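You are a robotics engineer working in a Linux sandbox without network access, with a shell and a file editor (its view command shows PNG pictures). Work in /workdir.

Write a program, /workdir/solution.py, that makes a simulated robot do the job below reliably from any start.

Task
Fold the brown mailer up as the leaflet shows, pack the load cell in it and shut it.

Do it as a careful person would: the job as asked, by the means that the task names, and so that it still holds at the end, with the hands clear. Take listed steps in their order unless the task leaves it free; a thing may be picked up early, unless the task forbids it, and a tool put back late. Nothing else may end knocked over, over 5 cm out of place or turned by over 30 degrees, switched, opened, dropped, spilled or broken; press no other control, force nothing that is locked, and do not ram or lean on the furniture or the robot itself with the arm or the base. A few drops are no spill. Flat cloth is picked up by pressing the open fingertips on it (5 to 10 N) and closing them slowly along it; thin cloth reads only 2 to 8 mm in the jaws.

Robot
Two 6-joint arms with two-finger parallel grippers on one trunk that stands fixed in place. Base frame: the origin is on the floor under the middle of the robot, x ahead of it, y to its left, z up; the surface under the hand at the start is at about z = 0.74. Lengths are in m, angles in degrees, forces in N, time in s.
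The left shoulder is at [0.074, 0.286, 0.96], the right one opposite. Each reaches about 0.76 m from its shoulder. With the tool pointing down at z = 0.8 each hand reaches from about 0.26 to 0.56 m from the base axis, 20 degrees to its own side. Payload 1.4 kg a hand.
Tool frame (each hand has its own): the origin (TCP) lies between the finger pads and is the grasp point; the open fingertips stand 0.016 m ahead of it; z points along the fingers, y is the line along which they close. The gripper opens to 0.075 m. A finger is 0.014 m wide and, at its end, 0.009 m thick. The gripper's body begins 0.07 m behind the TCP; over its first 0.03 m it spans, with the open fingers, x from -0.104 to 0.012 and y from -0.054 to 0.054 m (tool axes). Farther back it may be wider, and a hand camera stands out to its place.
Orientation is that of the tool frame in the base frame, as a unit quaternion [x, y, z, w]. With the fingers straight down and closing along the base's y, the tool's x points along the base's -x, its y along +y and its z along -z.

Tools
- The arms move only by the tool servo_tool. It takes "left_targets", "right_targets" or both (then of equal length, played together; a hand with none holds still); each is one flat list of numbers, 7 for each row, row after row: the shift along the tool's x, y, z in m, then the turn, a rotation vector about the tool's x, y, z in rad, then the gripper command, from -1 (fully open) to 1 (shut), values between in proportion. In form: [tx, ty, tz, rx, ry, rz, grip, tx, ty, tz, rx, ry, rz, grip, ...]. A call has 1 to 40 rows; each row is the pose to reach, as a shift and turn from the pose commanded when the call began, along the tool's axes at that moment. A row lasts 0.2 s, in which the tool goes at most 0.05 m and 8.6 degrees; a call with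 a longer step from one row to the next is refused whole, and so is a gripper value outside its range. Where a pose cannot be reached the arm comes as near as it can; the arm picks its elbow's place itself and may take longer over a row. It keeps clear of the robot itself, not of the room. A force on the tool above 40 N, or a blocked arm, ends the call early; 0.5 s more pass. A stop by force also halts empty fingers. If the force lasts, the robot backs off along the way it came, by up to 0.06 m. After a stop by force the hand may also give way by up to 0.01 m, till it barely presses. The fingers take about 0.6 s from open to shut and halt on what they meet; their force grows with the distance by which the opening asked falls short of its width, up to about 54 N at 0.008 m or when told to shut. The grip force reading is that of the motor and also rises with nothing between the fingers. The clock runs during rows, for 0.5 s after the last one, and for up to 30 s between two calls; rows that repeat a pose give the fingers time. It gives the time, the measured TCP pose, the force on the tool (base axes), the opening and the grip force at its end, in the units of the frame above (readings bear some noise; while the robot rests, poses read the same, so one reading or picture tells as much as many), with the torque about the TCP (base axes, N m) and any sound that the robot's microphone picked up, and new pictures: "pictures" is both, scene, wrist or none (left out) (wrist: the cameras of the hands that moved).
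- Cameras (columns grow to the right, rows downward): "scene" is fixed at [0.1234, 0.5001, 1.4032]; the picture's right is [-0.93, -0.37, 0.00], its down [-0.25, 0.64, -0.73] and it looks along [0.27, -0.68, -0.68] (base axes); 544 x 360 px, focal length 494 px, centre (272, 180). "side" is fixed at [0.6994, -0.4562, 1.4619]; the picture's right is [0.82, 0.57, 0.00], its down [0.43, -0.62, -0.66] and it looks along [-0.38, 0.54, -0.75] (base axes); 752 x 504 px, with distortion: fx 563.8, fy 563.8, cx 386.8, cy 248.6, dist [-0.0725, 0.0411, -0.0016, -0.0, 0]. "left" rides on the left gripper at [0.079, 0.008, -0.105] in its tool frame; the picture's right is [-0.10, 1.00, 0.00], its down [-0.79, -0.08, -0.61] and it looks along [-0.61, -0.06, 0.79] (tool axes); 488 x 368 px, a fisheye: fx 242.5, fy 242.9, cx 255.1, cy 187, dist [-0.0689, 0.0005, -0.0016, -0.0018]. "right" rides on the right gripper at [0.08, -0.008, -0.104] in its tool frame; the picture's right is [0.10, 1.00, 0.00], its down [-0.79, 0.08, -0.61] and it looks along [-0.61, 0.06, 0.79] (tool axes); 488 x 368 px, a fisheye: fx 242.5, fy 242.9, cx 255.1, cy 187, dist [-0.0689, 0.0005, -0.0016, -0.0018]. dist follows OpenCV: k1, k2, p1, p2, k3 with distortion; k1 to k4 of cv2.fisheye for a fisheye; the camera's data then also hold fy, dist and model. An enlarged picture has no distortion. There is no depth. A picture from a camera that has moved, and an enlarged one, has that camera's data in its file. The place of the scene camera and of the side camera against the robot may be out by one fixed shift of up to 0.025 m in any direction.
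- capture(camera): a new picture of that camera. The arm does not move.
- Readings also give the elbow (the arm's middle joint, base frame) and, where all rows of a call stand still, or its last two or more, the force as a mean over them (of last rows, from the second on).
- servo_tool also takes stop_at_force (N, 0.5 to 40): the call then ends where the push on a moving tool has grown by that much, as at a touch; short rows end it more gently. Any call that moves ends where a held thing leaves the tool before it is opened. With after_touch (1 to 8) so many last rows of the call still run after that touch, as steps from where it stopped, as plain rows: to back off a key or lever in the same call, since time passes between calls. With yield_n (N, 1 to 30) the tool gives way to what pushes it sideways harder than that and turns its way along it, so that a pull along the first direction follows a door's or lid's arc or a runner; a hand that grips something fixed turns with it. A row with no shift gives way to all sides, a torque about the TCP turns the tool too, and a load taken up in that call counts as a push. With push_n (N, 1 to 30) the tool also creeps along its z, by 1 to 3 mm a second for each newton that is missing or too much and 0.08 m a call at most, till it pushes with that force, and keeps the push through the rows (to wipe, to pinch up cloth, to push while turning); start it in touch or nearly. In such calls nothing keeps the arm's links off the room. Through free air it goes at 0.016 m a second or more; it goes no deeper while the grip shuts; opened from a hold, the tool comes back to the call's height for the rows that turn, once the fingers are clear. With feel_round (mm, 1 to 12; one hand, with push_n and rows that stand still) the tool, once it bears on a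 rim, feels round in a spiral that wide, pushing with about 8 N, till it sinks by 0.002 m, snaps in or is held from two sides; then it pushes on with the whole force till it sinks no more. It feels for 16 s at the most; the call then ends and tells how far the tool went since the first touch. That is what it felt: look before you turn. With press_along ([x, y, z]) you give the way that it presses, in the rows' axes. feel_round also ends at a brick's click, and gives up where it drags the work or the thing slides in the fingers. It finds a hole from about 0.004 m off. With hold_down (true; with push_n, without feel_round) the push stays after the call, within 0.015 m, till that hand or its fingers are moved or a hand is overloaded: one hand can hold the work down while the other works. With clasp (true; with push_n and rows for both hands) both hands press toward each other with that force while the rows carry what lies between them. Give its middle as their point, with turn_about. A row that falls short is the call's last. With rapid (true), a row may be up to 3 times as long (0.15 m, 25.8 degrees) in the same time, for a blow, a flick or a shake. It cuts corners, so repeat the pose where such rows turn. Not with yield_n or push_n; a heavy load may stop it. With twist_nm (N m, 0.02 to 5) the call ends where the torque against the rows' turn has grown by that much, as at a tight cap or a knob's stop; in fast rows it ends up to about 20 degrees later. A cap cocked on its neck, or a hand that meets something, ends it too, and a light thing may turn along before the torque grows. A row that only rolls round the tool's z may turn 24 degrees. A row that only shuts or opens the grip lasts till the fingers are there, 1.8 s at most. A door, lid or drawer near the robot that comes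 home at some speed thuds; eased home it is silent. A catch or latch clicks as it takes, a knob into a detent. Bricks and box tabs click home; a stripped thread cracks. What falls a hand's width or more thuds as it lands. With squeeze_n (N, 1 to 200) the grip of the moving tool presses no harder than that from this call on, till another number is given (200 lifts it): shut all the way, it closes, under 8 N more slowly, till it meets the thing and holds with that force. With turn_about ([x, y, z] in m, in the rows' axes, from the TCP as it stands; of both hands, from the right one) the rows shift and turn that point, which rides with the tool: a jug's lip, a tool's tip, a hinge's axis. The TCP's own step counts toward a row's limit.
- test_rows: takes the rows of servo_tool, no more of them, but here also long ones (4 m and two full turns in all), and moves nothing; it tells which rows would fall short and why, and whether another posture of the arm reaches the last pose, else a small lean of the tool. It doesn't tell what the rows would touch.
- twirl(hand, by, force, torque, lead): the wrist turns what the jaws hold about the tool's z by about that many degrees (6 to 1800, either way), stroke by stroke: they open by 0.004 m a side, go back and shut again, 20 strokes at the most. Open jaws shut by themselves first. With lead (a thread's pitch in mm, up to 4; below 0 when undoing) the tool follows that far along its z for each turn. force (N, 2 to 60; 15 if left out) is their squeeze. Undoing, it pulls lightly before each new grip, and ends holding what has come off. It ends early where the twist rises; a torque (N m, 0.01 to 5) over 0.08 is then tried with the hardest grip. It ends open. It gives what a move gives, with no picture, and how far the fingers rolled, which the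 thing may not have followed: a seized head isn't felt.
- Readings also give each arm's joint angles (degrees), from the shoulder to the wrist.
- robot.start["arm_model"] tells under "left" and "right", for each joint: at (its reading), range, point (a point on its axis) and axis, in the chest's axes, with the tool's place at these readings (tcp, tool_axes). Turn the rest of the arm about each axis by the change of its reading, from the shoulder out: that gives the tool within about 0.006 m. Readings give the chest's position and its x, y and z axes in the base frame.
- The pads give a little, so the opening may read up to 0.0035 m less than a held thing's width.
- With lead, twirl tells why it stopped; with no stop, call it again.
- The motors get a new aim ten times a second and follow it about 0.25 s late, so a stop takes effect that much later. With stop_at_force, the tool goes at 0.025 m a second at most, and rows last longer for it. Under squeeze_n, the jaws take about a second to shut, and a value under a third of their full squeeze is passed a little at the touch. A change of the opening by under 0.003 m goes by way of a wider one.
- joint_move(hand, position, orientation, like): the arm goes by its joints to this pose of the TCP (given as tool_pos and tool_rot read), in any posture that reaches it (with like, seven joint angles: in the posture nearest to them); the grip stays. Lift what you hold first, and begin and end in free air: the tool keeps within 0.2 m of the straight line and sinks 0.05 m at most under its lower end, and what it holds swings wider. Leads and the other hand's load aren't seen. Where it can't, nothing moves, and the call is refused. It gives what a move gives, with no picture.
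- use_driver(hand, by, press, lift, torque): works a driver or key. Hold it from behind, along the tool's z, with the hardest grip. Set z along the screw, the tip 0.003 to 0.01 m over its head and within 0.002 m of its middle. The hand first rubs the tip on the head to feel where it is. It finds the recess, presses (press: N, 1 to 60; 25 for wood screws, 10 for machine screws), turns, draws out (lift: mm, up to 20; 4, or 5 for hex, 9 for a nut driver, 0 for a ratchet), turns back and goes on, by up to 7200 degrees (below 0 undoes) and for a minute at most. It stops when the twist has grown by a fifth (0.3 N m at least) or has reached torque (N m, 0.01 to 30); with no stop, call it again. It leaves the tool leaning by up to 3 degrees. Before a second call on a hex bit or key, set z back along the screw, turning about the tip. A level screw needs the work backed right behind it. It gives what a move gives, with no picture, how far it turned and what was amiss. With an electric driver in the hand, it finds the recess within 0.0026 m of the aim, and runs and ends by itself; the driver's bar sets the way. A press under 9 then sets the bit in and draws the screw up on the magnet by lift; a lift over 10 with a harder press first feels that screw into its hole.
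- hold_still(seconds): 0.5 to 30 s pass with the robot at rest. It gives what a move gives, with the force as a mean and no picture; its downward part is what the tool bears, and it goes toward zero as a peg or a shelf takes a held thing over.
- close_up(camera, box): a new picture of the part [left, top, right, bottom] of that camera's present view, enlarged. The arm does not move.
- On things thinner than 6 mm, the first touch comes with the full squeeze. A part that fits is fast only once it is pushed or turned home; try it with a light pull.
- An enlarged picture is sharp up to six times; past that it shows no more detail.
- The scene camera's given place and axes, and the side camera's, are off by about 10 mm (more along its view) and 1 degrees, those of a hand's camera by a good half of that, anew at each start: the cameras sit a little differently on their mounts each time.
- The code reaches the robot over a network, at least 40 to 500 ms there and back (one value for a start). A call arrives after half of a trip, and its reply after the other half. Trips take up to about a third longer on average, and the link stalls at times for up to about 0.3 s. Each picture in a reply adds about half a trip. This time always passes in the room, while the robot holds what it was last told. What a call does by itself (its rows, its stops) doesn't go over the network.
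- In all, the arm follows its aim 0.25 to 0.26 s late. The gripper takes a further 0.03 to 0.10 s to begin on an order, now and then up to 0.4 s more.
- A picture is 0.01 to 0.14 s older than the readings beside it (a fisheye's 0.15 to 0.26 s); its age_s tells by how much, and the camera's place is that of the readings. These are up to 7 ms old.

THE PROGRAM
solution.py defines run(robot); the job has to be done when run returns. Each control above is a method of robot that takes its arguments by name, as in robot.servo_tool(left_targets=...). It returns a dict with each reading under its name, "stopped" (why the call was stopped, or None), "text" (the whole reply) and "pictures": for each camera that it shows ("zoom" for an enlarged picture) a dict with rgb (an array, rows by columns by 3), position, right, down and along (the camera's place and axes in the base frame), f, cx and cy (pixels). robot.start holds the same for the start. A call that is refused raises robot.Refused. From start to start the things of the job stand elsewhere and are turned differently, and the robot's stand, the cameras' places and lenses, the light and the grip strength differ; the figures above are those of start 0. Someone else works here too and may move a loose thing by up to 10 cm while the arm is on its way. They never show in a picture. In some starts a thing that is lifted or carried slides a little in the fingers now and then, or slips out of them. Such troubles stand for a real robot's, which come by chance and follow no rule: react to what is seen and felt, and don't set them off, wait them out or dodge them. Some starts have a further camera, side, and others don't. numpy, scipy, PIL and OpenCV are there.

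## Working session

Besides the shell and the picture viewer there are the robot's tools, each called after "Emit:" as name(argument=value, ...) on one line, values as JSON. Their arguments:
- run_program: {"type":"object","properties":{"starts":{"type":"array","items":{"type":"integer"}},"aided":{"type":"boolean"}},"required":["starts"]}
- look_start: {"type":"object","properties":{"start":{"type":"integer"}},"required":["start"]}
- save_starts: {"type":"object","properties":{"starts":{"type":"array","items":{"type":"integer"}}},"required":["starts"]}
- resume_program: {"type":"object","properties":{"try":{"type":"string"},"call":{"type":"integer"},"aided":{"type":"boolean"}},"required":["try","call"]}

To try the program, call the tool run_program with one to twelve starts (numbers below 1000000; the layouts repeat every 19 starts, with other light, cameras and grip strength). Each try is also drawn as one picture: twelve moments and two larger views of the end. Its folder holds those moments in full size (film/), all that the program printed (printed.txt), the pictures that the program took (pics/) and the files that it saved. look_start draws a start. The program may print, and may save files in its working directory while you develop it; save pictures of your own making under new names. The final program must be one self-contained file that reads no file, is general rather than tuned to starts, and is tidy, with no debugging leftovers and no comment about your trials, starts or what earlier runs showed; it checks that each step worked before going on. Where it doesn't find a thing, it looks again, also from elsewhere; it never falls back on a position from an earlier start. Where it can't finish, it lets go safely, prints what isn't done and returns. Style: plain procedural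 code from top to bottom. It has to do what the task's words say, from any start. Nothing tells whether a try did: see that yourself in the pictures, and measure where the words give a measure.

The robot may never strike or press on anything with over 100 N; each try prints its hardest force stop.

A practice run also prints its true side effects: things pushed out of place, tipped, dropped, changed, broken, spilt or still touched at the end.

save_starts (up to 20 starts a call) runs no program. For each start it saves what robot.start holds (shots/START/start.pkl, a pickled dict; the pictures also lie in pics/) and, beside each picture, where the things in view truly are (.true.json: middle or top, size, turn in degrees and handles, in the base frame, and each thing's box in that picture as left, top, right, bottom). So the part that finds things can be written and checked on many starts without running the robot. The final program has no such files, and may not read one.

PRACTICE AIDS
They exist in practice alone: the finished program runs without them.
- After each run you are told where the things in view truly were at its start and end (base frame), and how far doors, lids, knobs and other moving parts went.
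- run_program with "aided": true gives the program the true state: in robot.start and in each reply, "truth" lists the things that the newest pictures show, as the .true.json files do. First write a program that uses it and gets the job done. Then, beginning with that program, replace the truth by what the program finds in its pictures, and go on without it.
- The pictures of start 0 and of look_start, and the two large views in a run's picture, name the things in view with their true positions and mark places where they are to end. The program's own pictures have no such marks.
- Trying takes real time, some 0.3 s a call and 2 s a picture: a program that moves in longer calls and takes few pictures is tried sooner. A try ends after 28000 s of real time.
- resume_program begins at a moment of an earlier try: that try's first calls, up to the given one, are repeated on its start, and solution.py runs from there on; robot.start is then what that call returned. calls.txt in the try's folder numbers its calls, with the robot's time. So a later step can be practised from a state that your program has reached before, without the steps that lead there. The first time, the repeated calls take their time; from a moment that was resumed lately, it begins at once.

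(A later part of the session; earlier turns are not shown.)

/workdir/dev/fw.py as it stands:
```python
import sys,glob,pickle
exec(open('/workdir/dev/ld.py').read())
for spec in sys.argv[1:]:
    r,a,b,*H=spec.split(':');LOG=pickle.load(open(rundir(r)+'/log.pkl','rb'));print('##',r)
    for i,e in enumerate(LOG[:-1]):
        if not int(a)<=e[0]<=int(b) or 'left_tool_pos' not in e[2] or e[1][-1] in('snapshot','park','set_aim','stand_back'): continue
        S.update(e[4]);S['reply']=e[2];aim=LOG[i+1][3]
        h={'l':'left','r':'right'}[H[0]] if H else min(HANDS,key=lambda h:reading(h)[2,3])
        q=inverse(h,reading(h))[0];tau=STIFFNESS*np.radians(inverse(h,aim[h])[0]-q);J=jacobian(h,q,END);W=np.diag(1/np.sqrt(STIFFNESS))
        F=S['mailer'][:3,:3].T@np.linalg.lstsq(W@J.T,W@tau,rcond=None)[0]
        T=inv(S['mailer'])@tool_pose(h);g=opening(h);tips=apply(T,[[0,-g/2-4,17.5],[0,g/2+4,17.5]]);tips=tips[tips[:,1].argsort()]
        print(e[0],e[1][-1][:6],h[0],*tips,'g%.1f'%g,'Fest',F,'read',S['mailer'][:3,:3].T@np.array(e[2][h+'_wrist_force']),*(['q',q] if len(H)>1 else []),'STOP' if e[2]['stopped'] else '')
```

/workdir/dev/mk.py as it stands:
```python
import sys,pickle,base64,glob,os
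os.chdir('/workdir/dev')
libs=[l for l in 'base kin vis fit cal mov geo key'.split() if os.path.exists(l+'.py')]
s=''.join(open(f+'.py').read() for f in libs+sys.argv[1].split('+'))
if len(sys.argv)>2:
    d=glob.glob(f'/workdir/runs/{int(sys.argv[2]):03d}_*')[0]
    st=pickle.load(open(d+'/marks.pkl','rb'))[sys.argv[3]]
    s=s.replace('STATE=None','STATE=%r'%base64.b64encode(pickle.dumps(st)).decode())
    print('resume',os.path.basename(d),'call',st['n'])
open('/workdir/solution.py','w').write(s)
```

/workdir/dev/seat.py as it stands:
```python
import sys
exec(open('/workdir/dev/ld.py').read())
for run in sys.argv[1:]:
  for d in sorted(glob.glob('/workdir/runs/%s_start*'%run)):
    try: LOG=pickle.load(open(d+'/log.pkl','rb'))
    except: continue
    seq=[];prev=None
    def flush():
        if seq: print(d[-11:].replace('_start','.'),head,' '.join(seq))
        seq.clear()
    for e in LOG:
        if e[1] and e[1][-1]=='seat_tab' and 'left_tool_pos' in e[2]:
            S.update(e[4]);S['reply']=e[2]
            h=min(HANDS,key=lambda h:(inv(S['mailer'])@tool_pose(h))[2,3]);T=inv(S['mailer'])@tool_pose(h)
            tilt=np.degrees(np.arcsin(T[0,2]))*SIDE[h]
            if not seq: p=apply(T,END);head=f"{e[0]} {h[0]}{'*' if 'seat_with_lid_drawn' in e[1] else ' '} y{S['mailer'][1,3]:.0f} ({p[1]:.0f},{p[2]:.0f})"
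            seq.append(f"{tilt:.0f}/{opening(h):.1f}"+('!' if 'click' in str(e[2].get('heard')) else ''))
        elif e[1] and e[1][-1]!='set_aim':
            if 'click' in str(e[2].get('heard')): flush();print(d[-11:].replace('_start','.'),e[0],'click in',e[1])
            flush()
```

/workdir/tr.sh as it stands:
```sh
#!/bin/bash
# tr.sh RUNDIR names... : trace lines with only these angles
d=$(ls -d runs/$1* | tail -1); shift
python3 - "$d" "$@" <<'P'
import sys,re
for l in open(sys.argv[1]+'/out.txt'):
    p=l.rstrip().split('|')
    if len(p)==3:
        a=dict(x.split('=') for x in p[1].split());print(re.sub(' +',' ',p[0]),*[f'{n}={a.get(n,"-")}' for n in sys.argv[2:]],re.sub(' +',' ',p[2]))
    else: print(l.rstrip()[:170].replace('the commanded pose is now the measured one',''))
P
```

```bash
cd /workdir; for d in runs/089_*; do echo "# $d $(head -1 $d/out.txt)"; grep -E '^(>>|FAILED|CRASH|DONE)|forced' $d/out.txt | cut -c1-150; done; python3 dev/seat.py 089
```

```text
# runs/089_start30 layout 11 {'miss': 'right'}
   (forced miss)
>> 316 Trying to roll the side walls over: the right inner wall did not come down.
>> 345 Trying to roll the side walls over: the right inner wall did not come down.
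>> 373 Trying to roll the side walls over: the right inner wall did not come down.
>> 404 Trying to roll the side walls over: the right inner wall did not come down.
>> 433 Trying to roll the side walls over: the right inner wall did not come down.
FAILED 9
# runs/089_start32 layout 13 {'miss': 'left'}
   (forced miss)
>> 304 Trying to roll the side walls over: the left inner wall did not come down.
>> 343 Trying to roll the side walls over: the left inner wall did not come down.
DONE t 1330.3
# runs/089_start33 layout 14 {'miss': None}
>> 121 Trying to raise the front wall: stopped in row 2 (left hand): the force on the tool passed its limit at 40 N (the readings are from after the s
>> 557 Trying to shut the lid: the lid does not stay shut.
DONE t 1369.4
# runs/089_start34 layout 15 {'miss': None}
>> 114 Trying to raise the front wall: stopped in row 2 (left hand): the force on the tool passed its limit at 40 N (the readings are from after the s
>> 601 Trying to square the front wall: the lid does not stay shut.
>> 692 Trying to square the front wall: the mailer cannot be made out.
>> 778 Trying to square the front wall: the lid does not stay shut.
CRASH     return make_view(hand, S['robot'].capture(camera=hand)['pictures'][hand])
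# runs/089_start35 layout 16 {'miss': None}
DONE t 852.7
# runs/089_start36 layout 17 {'miss': None}
>> 74 Trying to raise the front wall: stopped in row 4 (left hand): the force on the tool passed its limit at 40 N (the readings are from after the st
DONE t 917.5
# runs/089_start37 layout 18 {'miss': None}
>> 65 Trying to raise the front wall: stopped in row 3 (left hand): the force on the tool passed its limit at 40 N (the readings are from after the st
>> 101 Trying to raise the front wall: stopped in row 1 (left hand): the force on the tool passed its limit at 40 N (the readings are from after the s
>> 400 Trying to pack the load cell: the load cell is not in sight.
>> 415 Trying to pack the load cell: the load cell is not in sight.
DONE t 1029.5
# runs/089_start38 layout 0 {'miss': 'left'}
   (forced miss)
>> 286 Trying to roll the side walls over: the mailer cannot be made out.
>> 325 Trying to roll the side walls over: the left inner wall did not come down.
>> 368 Trying to roll the side walls over: the left inner wall did not come down.
>> 416 Trying to roll the side walls over: the left inner wall did not come down.
>> 463 Trying to roll the side walls over: the left inner wall did not come down.
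FAILED 9
# runs/089_start39 layout 1 {'miss': None}
>> 95 Trying to raise the front wall: stopped in row 3 (right hand): the force on the tool passed its limit at 40 N (the readings are from after the s
>> 237 Trying to raise the right side wall: the mailer cannot be made out.
DONE t 1039.3
# runs/089_start41 layout 3 {'miss': None}
>> 81 Trying to raise the front wall: stopped in row 1 (left hand): the force on the tool passed its limit at 40 N (the readings are from after the st
DONE t 901.0
# runs/089_start44 layout 6 {'miss': 'right'}
>> 153 Trying to turn the mailer to face the robot: the left hand missed the front wall.
DONE t 1142.4
# runs/089_start47 layout 9 {'miss': None}
DONE t 1091.3
089.30 263 l* y70 (0,15) 0/9.1 0/9.1 6/12.3! 1/9.1
089.30 316 r  y68 (-6,25) -4/43.2
089.30 345 r  y63 (0,24) -2/46.6
089.30 373 r  y71 (-4,25) -3/46.0
089.30 404 r  y64 (5,21) -1/2.3
089.30 433 r  y53 (-2,26) -4/46.4
089.32 304 l* y182 (5,23) -1/42.2
089.32 343 l* y181 (3,22) -2/43.0
089.32 390 l* y179 (-1,15) -0/8.4 -0/8.4 3/8.8 5/9.4 8/12.8 12/15.8 15/18.8 18/20.8 -0/9.2 5/11.4 10/15.1 15/20.0 21/24.9 7/14.6 -0/8.9
089.32 447 r* y180 (-0,14) 0/8.4 0/8.4 6/11.5 -0/10.2 7/12.6! 0/9.6
089.33 355 l* y215 (-0,15) 0/8.5 0/8.5 5/10.5 8/12.7! 0/9.3
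089.33 397 r  y212 (2,20) 0/9.0 -0/9.0 -0/9.0 -0/9.0
089.33 412 r* y212 (3,20) 0/9.1 -0/8.6 6/11.2! -0/9.5
089.34 298 l* y187 (-0,15) 0/8.9 0/8.9 6/12.3 9/14.7 12/17.0! 1/9.5
089.34 337 r  y187 (-0,14) -0/9.1! -0/9.1
089.35 251 l* y122 (0,17) 0/9.0 0/9.0 5/10.9 9/13.9! 2/8.9 1/8.9
089.35 292 r  y125 (0,17) 0/8.6 0/8.6 -0/8.6 0/8.6
089.35 307 r* y125 (1,17) 0/8.9 0/8.9 5/9.8! -0/9.1
089.36 253 l* y212 (-0,16) 0/9.1 0/9.1 6/11.9 9/14.1! 1/9.4
089.36 288 r  y212 (1,20) 0/8.7 -0/8.7 -0/8.7 -0/8.7
089.36 298 click in ['seat_with_lid_drawn', 'seat_with_lid_drawn', 'grip_lid']
089.36 303 r* y212 (6,17) -0/9.0 -0/9.0
089.37 308 l* y155 (-1,14) 1/9.4 0/9.2 6/11.8! 1/9.5
089.37 345 r  y155 (0,17) 0/8.3 -0/8.9 -0/8.9 0/8.9
089.37 360 r* y155 (1,18) 0/8.9 0/8.9 5/9.8 -0/8.7 6/11.4! -0/9.8
089.38 325 l* y39 (3,19) -0/2.3
089.38 368 l* y36 (6,20) -0/2.3
089.38 416 l* y39 (1,17) 0/2.5
089.38 463 l* y43 (3,18) 0/2.5
089.39 307 l* y75 (-1,15) 0/9.0 -0/9.0 6/11.6 9/14.1 12/16.9! 0/9.1
089.39 343 r  y76 (-3,15) -1/13.9 -0/8.7 -0/8.7 -0/8.7
089.39 358 r* y76 (-1,15) 0/9.0 0/8.9 5/10.5! 0/9.4
089.41 288 l* y98 (-0,15) 0/8.8 0/8.8 5/9.6 8/13.0 11/15.2 14/18.1! 0/9.1
089.41 328 r  y98 (1,17) 0/9.2 0/9.2 6/12.6! 1/9.4
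089.44 313 l* y172 (0,16) 0/9.0 -0/9.0 5/11.5 9/13.8! 0/9.5
089.47 284 l* y45 (-0,16) -0/9.2 -0/9.2 6/12.0 8/14.0 12/16.8 15/19.3 18/22.1! 0/9.3
089.47 325 r  y43 (-3,14) 0/9.1 -0/9.4 6/12.6! 1/9.4
```

```bash
cd /workdir; ./tr.sh 089_start30 outerR topR innerR | grep -v "head pan" | sed -n '/forced/,$p' | head -24 | cut -c1-170; python3 dev/fw.py 89.30:303:316:r | cut -c1-120;  ./tr.sh 089_start32 outerL topL innerL | grep -v "head pan" | sed -n '/forced/,/== 10/p' | cut -c1-170;  python3 dev/fw.py 89.32:280:300:l | cut -c1-120
```

```text
   (forced miss)
  304 look r [438  69 -89] [16.3 -5.4 -1.6] front=86/88 back=87/87 outerR=51/-99 topR=48/-99 innerR=63/61 q 0.95 0.86 0.95 0.92 0.80 0.76
  306 look r [439  68 -89] [16.8 -5.6 -1.6] front=84/88 back=87/87 q 0.95 0.86 0.95 0.93 0.82 0.75
 309 gather_side:1602 r[ 74 -19 41] g72.2  outerR=50 topR=55 innerR=61  [422 74 741] -87.0 0
 311 gather_side:1603 r[ 54 -16 39] g72.3  outerR=71 topR=55 innerR=61  [422 74 741] -87.0 0
 313 tuck_side:1616 r[54 -8 26] g41.7  outerR=77 topR=-8 innerR=127  [430 80 745] -85.0 4
 315 tuck_side:1617 r[53 -9 25] g41.5  outerR=83 topR=-5 innerR=125  [428 79 745] -86.0 3
>> 316 Trying to roll the side walls over: the right inner wall did not come down.
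  327 look l [447  87 -92] [15.8 -3.1 -1.7] front=85/83 back=91/92 outerR=47/-99 topR=49/-99 innerR=64/72 q 0.83 0.80 0.83 0.82 0.72 0.84
  335 look r [429  63 -90] [17. -5. -1.] front=84/88 back=92/92 q 0.91 0.70 0.90 0.93 0.79 0.72
 338 gather_side:1602 r[ 77 -18 42] g72.0  outerR=50 topR=21 innerR=72  [413 68 741] -89.0 0
 340 gather_side:1603 r[ 54 -17 38] g72.1  outerR=70 topR=21 innerR=72  [413 68 741] -89.0 0
 342 tuck_side:1616 r[ 59 -11 20] g44.5  outerR=65 topR=- innerR=118  [425 74 749] -89.0 9
 344 tuck_side:1617 r[58 -8 26] g44.9  outerR=70 topR=4 innerR=115  [425 74 752] -89.0 9
>> 345 Trying to roll the side walls over: the right inner wall did not come down.
  356 look l [442  76 -94] [15.5 -4.2 -0.7] front=80/83 back=93/-99 outerR=100/-99 topR=77/-99 innerR=95/-99 q 0.90 0.91 0.91 0.90 0.81 0.81
  363 look r [444  71 -95] [16.3 -7.4 -2.1] front=86/88 back=93/92 topR=41/13 innerR=56/72 q 0.93 0.91 0.97 0.96 0.89 0.77
 366 gather_side:1602 r[ 74 -18 42] g71.6  outerR=50 topR=21 innerR=72  [428 78 741] -93.0 0
 368 gather_side:1603 r[ 53 -17 39] g71.7  outerR=68 topR=21 innerR=72  [428 78 741] -93.0 0
 370 tuck_side:1616 r[ 58 -11 20] g45.0  outerR=63 topR=2 innerR=118  [439 82 749] -94.0 8
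 372 tuck_side:1617 r[ 56 -10 27] g45.0  outerR=69 topR=4 innerR=115  [439 82 752] -95.0 8
>> 373 Trying to roll the side walls over: the right inner wall did not come down.
  384 look l [ 460   84 -100] [15.6 -4.7 -1.3] front=88/84 back=93/91 outerR=56/-99 topR=60/-99 innerR=15/72 q 0.83 0.70 0.82 0.83 0.73 0.71
  392 look r [428  64 -90] [17.1 -5.1 -1.3] front=89/88 back=93/91 innerR=10/72 q 0.94 0.70 0.91 0.94 0.78 0.72
## 89.30
307 gather r [ 87. -30. 151.] [148.  -4. 107.] g72.2 Fest [ 1. -1.  1.] read [-1.  1.  0.] 
308 gather r [ 43. -31.  64.] [105.  -6.  19.] g72.2 Fest [-1.  1. -2.] read [ 2. -2. -2.] 
310 gather r [ 23. -29.  61.] [85. -4. 17.] g72.3 Fest [-3.  1. -2.] read [ 2. -1.  1.] 
312 tuck_s r [ 30. -10.  31.] [78. -5. 21.] g41.7 Fest [ -2.   6. -10.] read [ 4. -4.  8.] 
314 tuck_s r [ 29. -10.  27.] [78. -8. 23.] g41.5 Fest [ 0.  5. -6.] read [ 6. -5.  5.] 
316 seat_t r [29. -7. 26.] [80. -5. 23.] g43.2 Fest [ 1.  4. -5.] read [-0. -2.  5.] 
   (forced miss)
  255 look l [428 182 -89] [-2.2  6.5  1.2] front=86/88 back=66/66 outerL=87/90 topL=86/70 innerL=104/107 q 0.89 0.92 0.86 0.86 0.81 0.75
  257 look l [428 182 -89] [-2.   6.9  1.2] front=88/88 back=67/66 q 0.60 0.75 0.91 0.88 0.76 0.70
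  267 look r [429 185 -89] [-1.2 10.   1.2] front=89/89 back=66/66 q 0.96 0.82 0.96 0.86 0.86 0.90
  269 look r [429 184 -89] [-1.   9.   1.2] front=89/89 back=67/66 q 0.96 0.82 0.97 0.87 0.88 0.89
  279 look l [430 182 -89] [-1.   7.4  1.4] front=88/89 back=68/66 q 0.92 0.77 0.92 0.88 0.70 0.71
 282 gather_side:1602 l[-75 -19 38] g72.1  outerL=47 topL=56 innerL=62  [431 175 741] -90.0 0
 284 gather_side:1603 l[-54 -16 40] g72.2  outerL=72 topL=55 innerL=62  [431 175 741] -90.0 0
 286 tuck_side:1616 l[-57 -3 25] g41.9  outerL=76 topL=-7 innerL=127  [436 172 742] -92.0 1
 288 tuck_side:1617 l[-55 0 25] g42.6  outerL=79 topL=-2 innerL=123  [439 170 743] -91.0 2
  298 look r [450 186 -90] [ 1.5 10.8  0.7] front=74/90 back=69/66 outerL=85/81 topL=79/2 innerL=99/124 q 0.48 0.34 0.47 0.41 0.67
>> 304 Trying to roll the side walls over: the left inner wall did not come down.
  315 look r [438 180 -95] [-1.5 10.3  0.8] front=59/60 back=80/79 outerL=39/-99 topL=42/-99 innerL=55/73 q 0.84 0.76 0.98 0.97 0.83 0.88
  322 look l [437 181 -95] [-1.7  8.4  1.4] front=85/89 back=79/77 topL=42/14 innerL=55/73 q 0.93 0.76 0.93 0.94 0.75 0.70
 325 gather_side:1602 l[-76 -18 39] g71.9  outerL=63 topL=30 innerL=82  [439 173 741] -96.0 0
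 327 gather_side:1603 l[-53 -15 40] g72.0  outerL=71 topL=22 innerL=74  [439 173 741] -96.0 0
 329 tuck_side:1616 l[-52 -3 25] g44.3  outerL=82 topL=-8 innerL=124  [446 168 742] -98.0 0
 331 tuck_side:1617 l[-52 -1 23] g42.4  outerL=86 topL=-8 innerL=124  [447 168 741] -98.0 0
  337 look r [452 183 -95] [0.3 7.7 0.6] front=62/62 back=82/81 outerL=93/87 topL=83/-8 innerL=103/124 backearL=88/157 q 0.88
>> 343 Trying to roll the side walls over: the left inner wall did not come down.
  354 look r [ 445  185 -100] [-0.4  9.4  0.6] front=58/59 back=81/79 outerL=38/-99 topL=41/-99 innerL=54/74 q 0.85 0.78 0.98 0.95 0.83 0.92
  362 look l [422 179 -89] [-1.3  8.1  0.2] front=87/89 back=79/76 innerL=54/74 q 0.96 0.78 0.93 0.95 0.79 0.73
 365 gather_side:1602 l[-77 -18 39] g72.1  outerL=62 topL=28 innerL=84  [423 171 742] -89.0 0
 367 gather_side:1603 l[-53 -16 41] g72.1  outerL=74 topL=18 innerL=74  [423 171 742] -89.0 0
 369 tuck_side:1616 l[-54 -3 23] g40.5  outerL=80 topL=-8 innerL=131  [430 166 742] -92.0 0
 371 tuck_side:1617 l[-55 -1 21] g39.3  outerL=84 topL=-5 innerL=132  [431 166 742] -91.0 0
  ! 380 ['snapshot'] stopped stopped in row 2 (left hand): the held thing left the tool; 
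  384 look r [439 180 -91] [ 4.1  9.8 -0.6] front=62/88 back=72/70 outerL=86/90 topL=83/52 innerL=102/123 backearL=88/143 q 0.39 0.26 0.38 0.30 0.66
  ! 403 ['seat_tab'] stopped stopped in row 7 (left hand): the held thing left the tool; 
  ! 404 ['set_aim'] stopped stopped (left hand): the held thing left the tool; 
  ! 404 ['set_aim'] stopped (left hand) the held thing left the tool; 
  414 look l [427 174 -89] [0.4 7.  0.7] front=79/80 back=83/-99 outerL=92/-99 topL=78/60 innerL=98/119 q 0.79 0.93 0.89 0.90 0.81 0.65
  417 look l [426 174 -89] [-1.1  7.2  0.7] front=81/80 back=81/79 topL=78/60 innerL=98/119 backearL=88/134 q 0.95 0.95 0.94 0.94 0.93 0.82
  424 look r [442 180 -89] [-2.   9.6  1.5] front=85/84 back=77/76 topL=78/60 innerL=98/119 backearL=88/134 q 0.99 0.99 0.78 0.99 0.85 0.94
 427 tuck_side:1613 r[159 -12 36] g0.1  outerL=90 topL=60 innerL=119  [444 170 741] -91.0 0
 429 tuck_side:1613 r[94 -8 79] g0.1  outerL=90 topL=60 innerL=119  [444 170 741] -91.0 0
 431 tuck_side:1613 r[66 4 19] g50.3  outerL=90 topL=60 innerL=119  [444 170 741] -91.0 0
 433 tuck_side:1616 r[58 -4 13] g37.7  outerL=90 topL=60 innerL=119  [444 170 741] -91.0 0
 435 tuck_side:1617 r[69 -1 14] g13.2  outerL=90 topL=60 innerL=119  [444 170 741] -90.0 0
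  441 look l [444 177 -90] [-0.5  7.3  1.5] front=86/85 back=77/76 outerR=90/90 topL=85/60 topR=81/71 innerL=103/119 innerR=100/107 backearL=88/134 q 0.94 0.95 0.85 0.84 
  ! 451 ['seat_tab'] heard click
  460 look r [452 180 -90] [-0.3  8.8  0.8] front=85/-99 back=86/-99 outerR=87/89 topL=85/60 topR=80/79 innerL=103/120 innerR=100/100 backearL=88/138 q 1.00 1.00 0.75 1.0
  463 look r [452 179 -90] [-0.2  8.1  0.7] front=84/84 back=87/87 topL=85/60 innerL=103/120 q 0.98 0.98 0.75 0.96 0.79 0.92
== 10 pack the load cell call 463 t 1083.8
## 89.32
280 gather l [-88. -30. 153.] [-150.   -4.  109.] g72.1 Fest [-0. -0. -0.] read [-2.  4.  0.] 
281 gather l [-44. -32.  60.] [-105.   -6.   15.] g72.1 Fest [-0. -0.  1.] read [-1.  2. -1.] 
283 gather l [-23. -29.  61.] [-85.  -3.  18.] g72.2 Fest [ 3.  1. -2.] read [-2. -1.  1.] 
285 tuck_s l [-33.  -6.  30.] [-82.  -1.  19.] g41.9 Fest [  3.  10. -17.] read [-5. -5. 16.] 
287 tuck_s l [-30.  -1.  27.] [-81.   1.  22.] g42.6 Fest [ -1.   8. -12.] read [-6. -6.  9.] 
289 seat_w l [-30.  -1.  26.] [-81.   1.  23.] g42.6 Fest [ -1.   8. -12.] read [-3. -5.  9.] 
290 let_go l [-28.   2.  28.] [-78.   5.  25.] g42.2 Fest [ -1.   7. -11.] read [-2. -6.  7.] 
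291 let_go l [-30.   2.  26.] [-80.   4.  23.] g42.1 Fest [-1.  6. -9.] read [-1. -6.  6.] 
292 let_go l [-34.   3.  25.] [-84.   4.  23.] g42.0 Fest [-1.  5. -9.] read [-0. -4.  6.] 
299 grip_l l [-86. -17.  23.] [-36. -16.  24.] g41.6 Fest [-0.  4. -6.] read [ 1. -4.  4.] 
300 grip_l l [-86. -17.  23.] [-36. -16.  24.] g41.6 Fest [-0.  4. -6.] read [-1. -4.  6.] 
```

```bash
cd /workdir; ./tr.sh 089_start38 outerL topL innerL | grep -v "head pan" | sed -n '/forced/,$p' | head -28 | cut -c1-170; ls runs/089_start30/tr3[01]*
```

```text
   (forced miss)
  265 look l [436  41 -89] [-3.  -2.  -0.5] front=89/89 back=70/68 outerL=53/51 topL=48/54 innerL=60/55 q 0.89 0.82 0.89 0.89 0.81 0.68
  267 look l [436  41 -88] [-2.9 -1.8 -0.4] front=90/89 back=70/68 q 0.89 0.84 0.90 0.88 0.81 0.70
 270 gather_side:1602 l[-71 -19 41] g71.7  outerL=51 topL=54 innerL=55  [439 43 742] -88.0 0
 272 gather_side:1603 l[-52 -17 39] g71.7  outerL=71 topL=54 innerL=55  [439 43 742] -88.0 0
 274 tuck_side:1616 l[-54 -7 25] g42.5  outerL=74 topL=-6 innerL=124  [446 37 745] -90.0 4
 276 tuck_side:1617 l[-51 -4 30] g43.1  outerL=76 topL=- innerL=121  [449 35 747] -89.0 5
>> 286 Trying to roll the side walls over: the mailer cannot be made out.
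  294 look r [457  26 -80] [-3.4  0.4  0.3] front=54/52 back=69/69 outerL=57/-99 topL=57/-99 innerL=10/69 q 0.77 0.71 0.77 0.86 0.79 0.81
  302 look l [424  39 -89] [-2.9 -3.3 -0.7] front=90/88 back=70/69 topL=55/10 innerL=14/69 q 0.89 0.72 0.89 0.91 0.71 0.70
 305 tuck_side:1613 l[-105 2 83] g0.0  outerL=49 topL=10 innerL=69  [427 42 742] -88.0 0
 307 tuck_side:1613 l[-92 -5 84] g0.0  outerL=49 topL=10 innerL=69  [427 42 742] -88.0 0
 309 tuck_side:1613 l[-71 17 26] g49.3  outerL=- topL=51 innerL=127  [438 31 742] -91.0 0
 311 tuck_side:1616 l[-59 1 17] g37.9  outerL=4 topL=52 innerL=123  [435 34 742] -90.0 0
 313 tuck_side:1617 l[-65 3 19] g13.1  outerL=10 topL=51 innerL=121  [435 34 742] -90.0 0
  319 look r [430  38 -90] [-5.3  1.4 -0.1] front=55/53 back=74/76 outerL=89/13 topL=83/51 innerL=102/121 q 0.87
>> 325 Trying to roll the side walls over: the left inner wall did not come down.
  336 look r [425  35 -96] [-2.4  0.  -0.6] front=51/52 back=79/78 outerL=12/-99 topL=3/-99 innerL=2/-99 q 0.76 0.78 0.91 0.89 0.92 0.93
  345 look l [425  36 -94] [-2.2 -1.8 -0.5] front=90/89 back=76/75 innerL=-2/74 q 0.79 0.75 0.74 0.68 0.71 0.80 0.87 0.74 0.85 0.83 0.81 0.87
 348 tuck_side:1613 l[-155 -10 38] g0.0  outerL=17 topL=21 innerL=74  [428 38 742] -94.0 0
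 350 tuck_side:1613 l[-91 -7 84] g0.0  outerL=17 topL=21 innerL=74  [428 38 742] -94.0 0
 352 tuck_side:1613 l[-46 3 34] g49.0  outerL=- topL=20 innerL=128  [428 38 742] -94.0 0
 354 tuck_side:1616 l[-56 7 23] g38.2  outerL=- topL=31 innerL=108  [425 40 741] -94.0 0
 356 tuck_side:1617 l[-67 8 22] g13.1  outerL=6 topL=33 innerL=104  [425 40 741] -94.0 0
  362 look r [427  36 -93] [-4.   0.5  0.1] front=53/52 back=74/74 outerL=90/13 topL=83/21 innerL=102/75 q 0.90
>> 368 Trying to roll the side walls over: the left inner wall did not come down.
  379 look r [422  34 -99] [-2.6  1.4 -0.4] front=51/52 back=82/78 outerL=12/-99 topL=4/-99 innerL=3/-99 q 0.75 0.77 0.88 0.90 0.91 0.92
  387 look l [422  39 -89] [-2.3 -2.8 -0.6] front=90/89 back=78/76 innerL=3/75 q 0.80 0.69 0.68 0.66 0.71 0.78
runs/089_start30/tr309.jpg
runs/089_start30/tr311.jpg
runs/089_start30/tr313.jpg
runs/089_start30/tr315.jpg
```

```bash
cd /workdir; cat mk.py; for s in 33 34; do ./tr.sh 089_start$s flap back lid front | grep -v "head pan" | sed -n '/== 11/,$p' | grep -v "fold_flap:1912" | head -36 | cut -c1-150; done
```

```text
# mk.py [clean] [until=N] [from=RUN:STEP] [extra=file]
import sys,pickle,base64,glob
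s=''.join(open(f'/workdir/src/p{i}.py').read() for i in (1,2,3,4));a=dict((x.split('=')+[1])[:2] for x in sys.argv[1:])
if 'clean' not in a:
    s+=open('/workdir/src/harness.py').read()
    if 'until' in a: s=s.replace('UNTIL = None','UNTIL = '+a['until'])
    if 'trace' in a: s=s.replace('TRACE = []','TRACE = %r'%[int(x) if x.isdigit() else x for x in a['trace'].split(',')])
    if 'budget' in a: s=s.replace('BUDGET = 190','BUDGET = '+a['budget'])
    if 'once' in a: s=s.replace('TRIES = 3','TRIES = 1')
    if 'cam' in a: s=s.replace("CAM = 'scene'",'CAM = %r'%a['cam'])
    if 'from' in a:
        M=[]
        for f in a['from'].split(','):
            r,k=f.split(':');d=glob.glob('/workdir/runs/%03d_start%s'%(int(r.split('.')[0]),(r.split('.')+['*'])[1]))[0];m=pickle.load(open(d+'/marks.pkl','rb'))[int(k)];M.append(m);print('resume',d.split('/')[-1],'call',m[1])
        s=s.replace('STATE = None','STATE = %r'%base64.b64encode(pickle.dumps(M)).decode())
    if 'extra' in a: s+=open(a['extra']).read()
compile(s,'solution.py','exec');open('/workdir/solution.py','w').write(s)
== 11 shut the lid call 444 t 1138.1
  447 look l [427 212 -90] [-4.   4.1  1.4] front=86/86 back=88/87 q 0.88
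  454 look r [426 214 -90] [-7.1  5.9  1.4] front=87/86 back=84/87 q 0.80
  474 look l [424 212 -91] [-3.8  5.7  1.4] front=84/86 back=86/86 lid=-4/-4 wingR=170/172 q 0.87
  496 look l [416 210 -90] [-4.   4.4  1.4] front=84/86 back=83/79 wingL=99/96 q 0.91
 498 fold_flap:1893 r[53 19 83] g3.9  flap=- back=92 lid=25 front=86  [419 199 742] -93.0 1
  500 look l [418 204 -91] [-1.5  5.2  1.6] front=82/86 back=87/92 lid=29/25 q 0.89
 503 fold_flap:1903 l[ 8 14 169] g0.0  flap=- back=92 lid=25 front=86  [419 199 742] -93.0 0
 505 fold_flap:1906 l[ 9 -4 157] g5.6 r[47 21 82] g3.9  flap=4 back=92 lid=25 front=86  [418 199 741] -92.0 0
 507 fold_flap:1906 l[ 9 0 158] g18.7 r[47 20 82] g3.9  flap=7 back=92 lid=26 front=86  [418 199 741] -92.0 0
 509 fold_flap:1906 l[ 10 6 155] g32.7 r[47 19 82] g3.9  flap=7 back=92 lid=26 front=86  [417 199 741] -92.0 0
 511 fold_flap:1906 l[ 10 4 153] g32.7 r[47 19 82] g3.9  flap=10 back=92 lid=27 front=86  [417 199 741] -92.0 0
 513 fold_flap:1906 l[ 10 1 151] g32.5 r[47 19 82] g3.9  flap=11 back=92 lid=27 front=86  [417 199 741] -92.0 0
 515 fold_flap:1906 l[ 10 8 147] g48.3 r[47 18 81] g3.9  flap=16 back=92 lid=28 front=86  [416 199 741] -91.0 0
 517 fold_flap:1906 l[ 10 7 146] g47.9 r[47 17 81] g3.9  flap=18 back=92 lid=29 front=86  [416 199 741] -91.0 0
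 519 fold_flap:1906 l[ 10 4 142] g48.3 r[47 17 81] g3.9  flap=29 back=92 lid=29 front=86  [416 199 741] -91.0 0
 521 fold_flap:1906 l[ 10 1 128] g48.4 r[46 16 81] g3.9  flap=64 back=92 lid=29 front=86  [416 199 741] -91.0 0
 523 fold_flap:1906 l[ 8 6 117] g48.7 r[44 13 81] g3.9  flap=105 back=92 lid=29 front=86  [416 199 741] -91.0 0
 525 fold_flap:1906 l[ 8 10 114] g48.4 r[44 12 81] g3.9  flap=120 back=92 lid=29 front=86  [416 199 741] -91.0 0
 527 fold_flap:1908 l[ 8 5 113] g31.1  flap=122 back=92 lid=28 front=86  [419 199 741] -93.0 0
 529 fold_flap:1910 l[ 9 -4 106] g30.6 r[47 19 81] g3.9  flap=114 back=92 lid=28 front=86  [419 199 741] -93.0 0
 537 tuck_flap_in:1921 l[ 12 -27 64] g30.6  flap=107 back=92 lid=70 front=85  [427 195 741] -95.0 0
 539 tuck_flap_in:1925 l[ 10 -38 71] g59.8  flap=94 back=92 lid=70 front=79  [427 195 741] -95.0 0
 542 draw_front_in:1938 l[ 11 -41 37] g57.4  flap=87 back=- lid=92 front=79  [426 195 741] -96.0 0
 544 draw_front_in:1940 l[ 9 -34 41] g43.4  flap=87 back=- lid=92 front=79  [425 195 741] -96.0 0
 546 draw_front_in:1940 l[ 10 -31 43] g37.9  flap=88 back=92 lid=92 front=85  [425 195 741] -96.0 0
 548 draw_front_in:1940 l[ 10 -30 43] g34.3  flap=88 back=92 lid=92 front=89  [425 195 741] -96.0 0
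 550 draw_front_in:1940 l[ 9 -30 43] g34.1  flap=88 back=92 lid=92 front=89  [425 195 741] -96.0 0
 553 draw_front_in:1942 l[ 10 -38 40] g52.4  flap=88 back=- lid=92 front=89  [426 196 741] -97.0 0
 555 draw_front_in:1944 l[-18 -42 113] g52.1  flap=88 back=92 lid=92 front=89  [426 196 741] -97.0 0
  557 look l [423 200 -96] [-3.4  4.   0.7] front=86/89 back=92/92 lid=79/92 flap=105/88 wingR=99/103 q 0.98 0.83
>> 557 Trying to shut the lid: the lid does not stay shut.
  561 look l [423 199 -96] [-3.5  3.2  0.7] front=85/89 back=92/92 flap=107/88 q 0.97
 565 draw_front_in:1938 l[ 10 -48 37] g58.1  flap=80 back=- lid=99 front=89  [426 196 741] -97.0 0
 567 draw_front_in:1940 l[ 8 -36 40] g43.6  flap=74 back=- lid=103 front=89  [426 196 741] -97.0 0
 569 draw_front_in:1940 l[ 9 -33 41] g37.5  flap=75 back=- lid=102 front=89  [427 196 741] -97.0 0
== 11 shut the lid call 367 t 754.5
  370 look l [449 187 -88] [-9.1 12.3  1.6] front=88/88 back=86/85 q 0.96
  377 look r [448 187 -88] [-9.9 12.3  1.5] front=88/88 back=87/85 q 0.99
  397 look l [446 185 -89] [-8.4 11.2  2.7] front=85/87 back=87/85 lid=-4/-1 wingR=170/172 q 0.98
  420 look l [437 186 -89] [-7.7 11.5  2.1] front=83/86 back=85/82 wingL=97/96 q 0.96
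 422 fold_flap:1893 r[55 28 87] g2.9  flap=- back=88 lid=28 front=86  [454 168 742] -97.0 1
  424 look l [445 180 -94] [-7.3 12.6  1.7] front=84/86 back=91/88 lid=24/28 q 0.97
 427 fold_flap:1903 l[ 9 15 172] g0.0  flap=- back=88 lid=28 front=86  [452 167 741] -96.0 0
 429 fold_flap:1906 l[ 9 -3 159] g5.8 r[48 24 85] g2.9  flap=6 back=89 lid=29 front=86  [452 167 741] -96.0 0
 431 fold_flap:1906 l[ 10 0 159] g18.6 r[48 23 85] g2.9  flap=7 back=89 lid=29 front=85  [451 167 741] -95.0 0
 433 fold_flap:1906 l[ 10 4 157] g32.7 r[48 21 85] g2.9  flap=9 back=90 lid=29 front=85  [450 167 741] -95.0 0
 435 fold_flap:1906 l[ 10 1 155] g32.7 r[48 21 85] g2.9  flap=13 back=90 lid=29 front=85  [450 167 741] -95.0 0
 437 fold_flap:1906 l[ 10 4 150] g48.1 r[47 19 84] g2.9  flap=19 back=91 lid=28 front=85  [449 167 741] -94.0 0
 439 fold_flap:1906 l[ 10 1 145] g48.1 r[47 19 84] g2.9  flap=30 back=91 lid=29 front=85  [449 167 741] -94.0 0
 441 fold_flap:1906 l[ 9 -3 128] g48.5 r[47 18 84] g2.9  flap=59 back=91 lid=29 front=85  [449 167 741] -94.0 0
 443 fold_flap:1906 l[ 9 -1 120] g48.3 r[45 16 84] g2.9  flap=76 back=91 lid=28 front=85  [449 167 741] -94.0 0
 445 fold_flap:1906 l[ 10 4 110] g48.4 r[45 15 84] g2.9  flap=104 back=91 lid=28 front=85  [449 167 741] -94.0 0
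 447 fold_flap:1908 l[ 8 -1 110] g31.5  flap=106 back=91 lid=28 front=85  [452 167 741] -95.0 0
 449 fold_flap:1910 l[ 9 -5 109] g31.6 r[47 20 84] g2.9  flap=103 back=91 lid=28 front=85  [452 167 741] -95.0 0
  ! 451 ['leave_wing'] stopped stopped in row 2 (left hand): the held thing left the tool; 
 460 tuck_flap_in:1921 l[ 15 -18 77] g30.5  flap=87 back=- lid=62 front=79  [477 162 741] -96.0 0
 462 tuck_flap_in:1924 l[ 15 -18 76] g30.6  flap=86 back=- lid=62 front=79  [477 162 741] -96.0 0
 464 tuck_flap_in:1924 l[ 15 -18 76] g30.6  flap=86 back=- lid=62 front=79  [477 162 741] -96.0 0
 466 tuck_flap_in:1924 l[ 15 -20 74] g30.7  flap=86 back=- lid=63 front=79  [477 162 741] -96.0 0
 468 tuck_flap_in:1925 l[ 10 -44 67] g59.8  flap=48 back=- lid=78 front=79  [471 162 741] -100.0 0
 471 draw_front_in:1938 l[ 11 -45 36] g58.0  flap=-34 back=- lid=92 front=78  [472 162 741] -101.0 0
 473 draw_front_in:1940 l[ 10 -39 39] g43.7  flap=-32 back=- lid=92 front=78  [471 162 741] -101.0 0
 475 draw_front_in:1940 l[ 9 -36 41] g38.2  flap=-32 back=- lid=92 front=78  [471 162 741] -101.0 0
 477 draw_front_in:1940 l[ 9 -34 41] g32.9  flap=-34 back=- lid=92 front=78  [472 162 741] -101.0 0
 479 draw_front_in:1940 l[ 9 -33 41] g28.0  flap=-40 back=- lid=93 front=78  [473 162 741] -101.0 0
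 482 draw_front_in:1942 l[ 10 -40 38] g52.1  flap=-33 back=- lid=92 front=77  [478 162 741] -101.0 0
 484 draw_front_in:1944 l[-18 -41 112] g51.9  flap=-5 back=- lid=57 front=77  [477 162 741] -101.0 0
  486 look l [470 175 -99] [-7.5 13.3  1.8] front=77/77 back=92/-99 lid=81/57 flap=90/-5 wingR=105/103 q 0.86 0.88
== 12 square the front wall call 486 t 927.4
  488 look l [470 177 -99] [-7.  14.7  2.3] front=77/77 back=92/92 lid=83/57 flap=88/-5 q 0.83
 493 draw_front_in:1938 l[-23 -32 46] g72.4  flap=-42 back=92 lid=85 front=77  [477 162 741] -101.0 0
```

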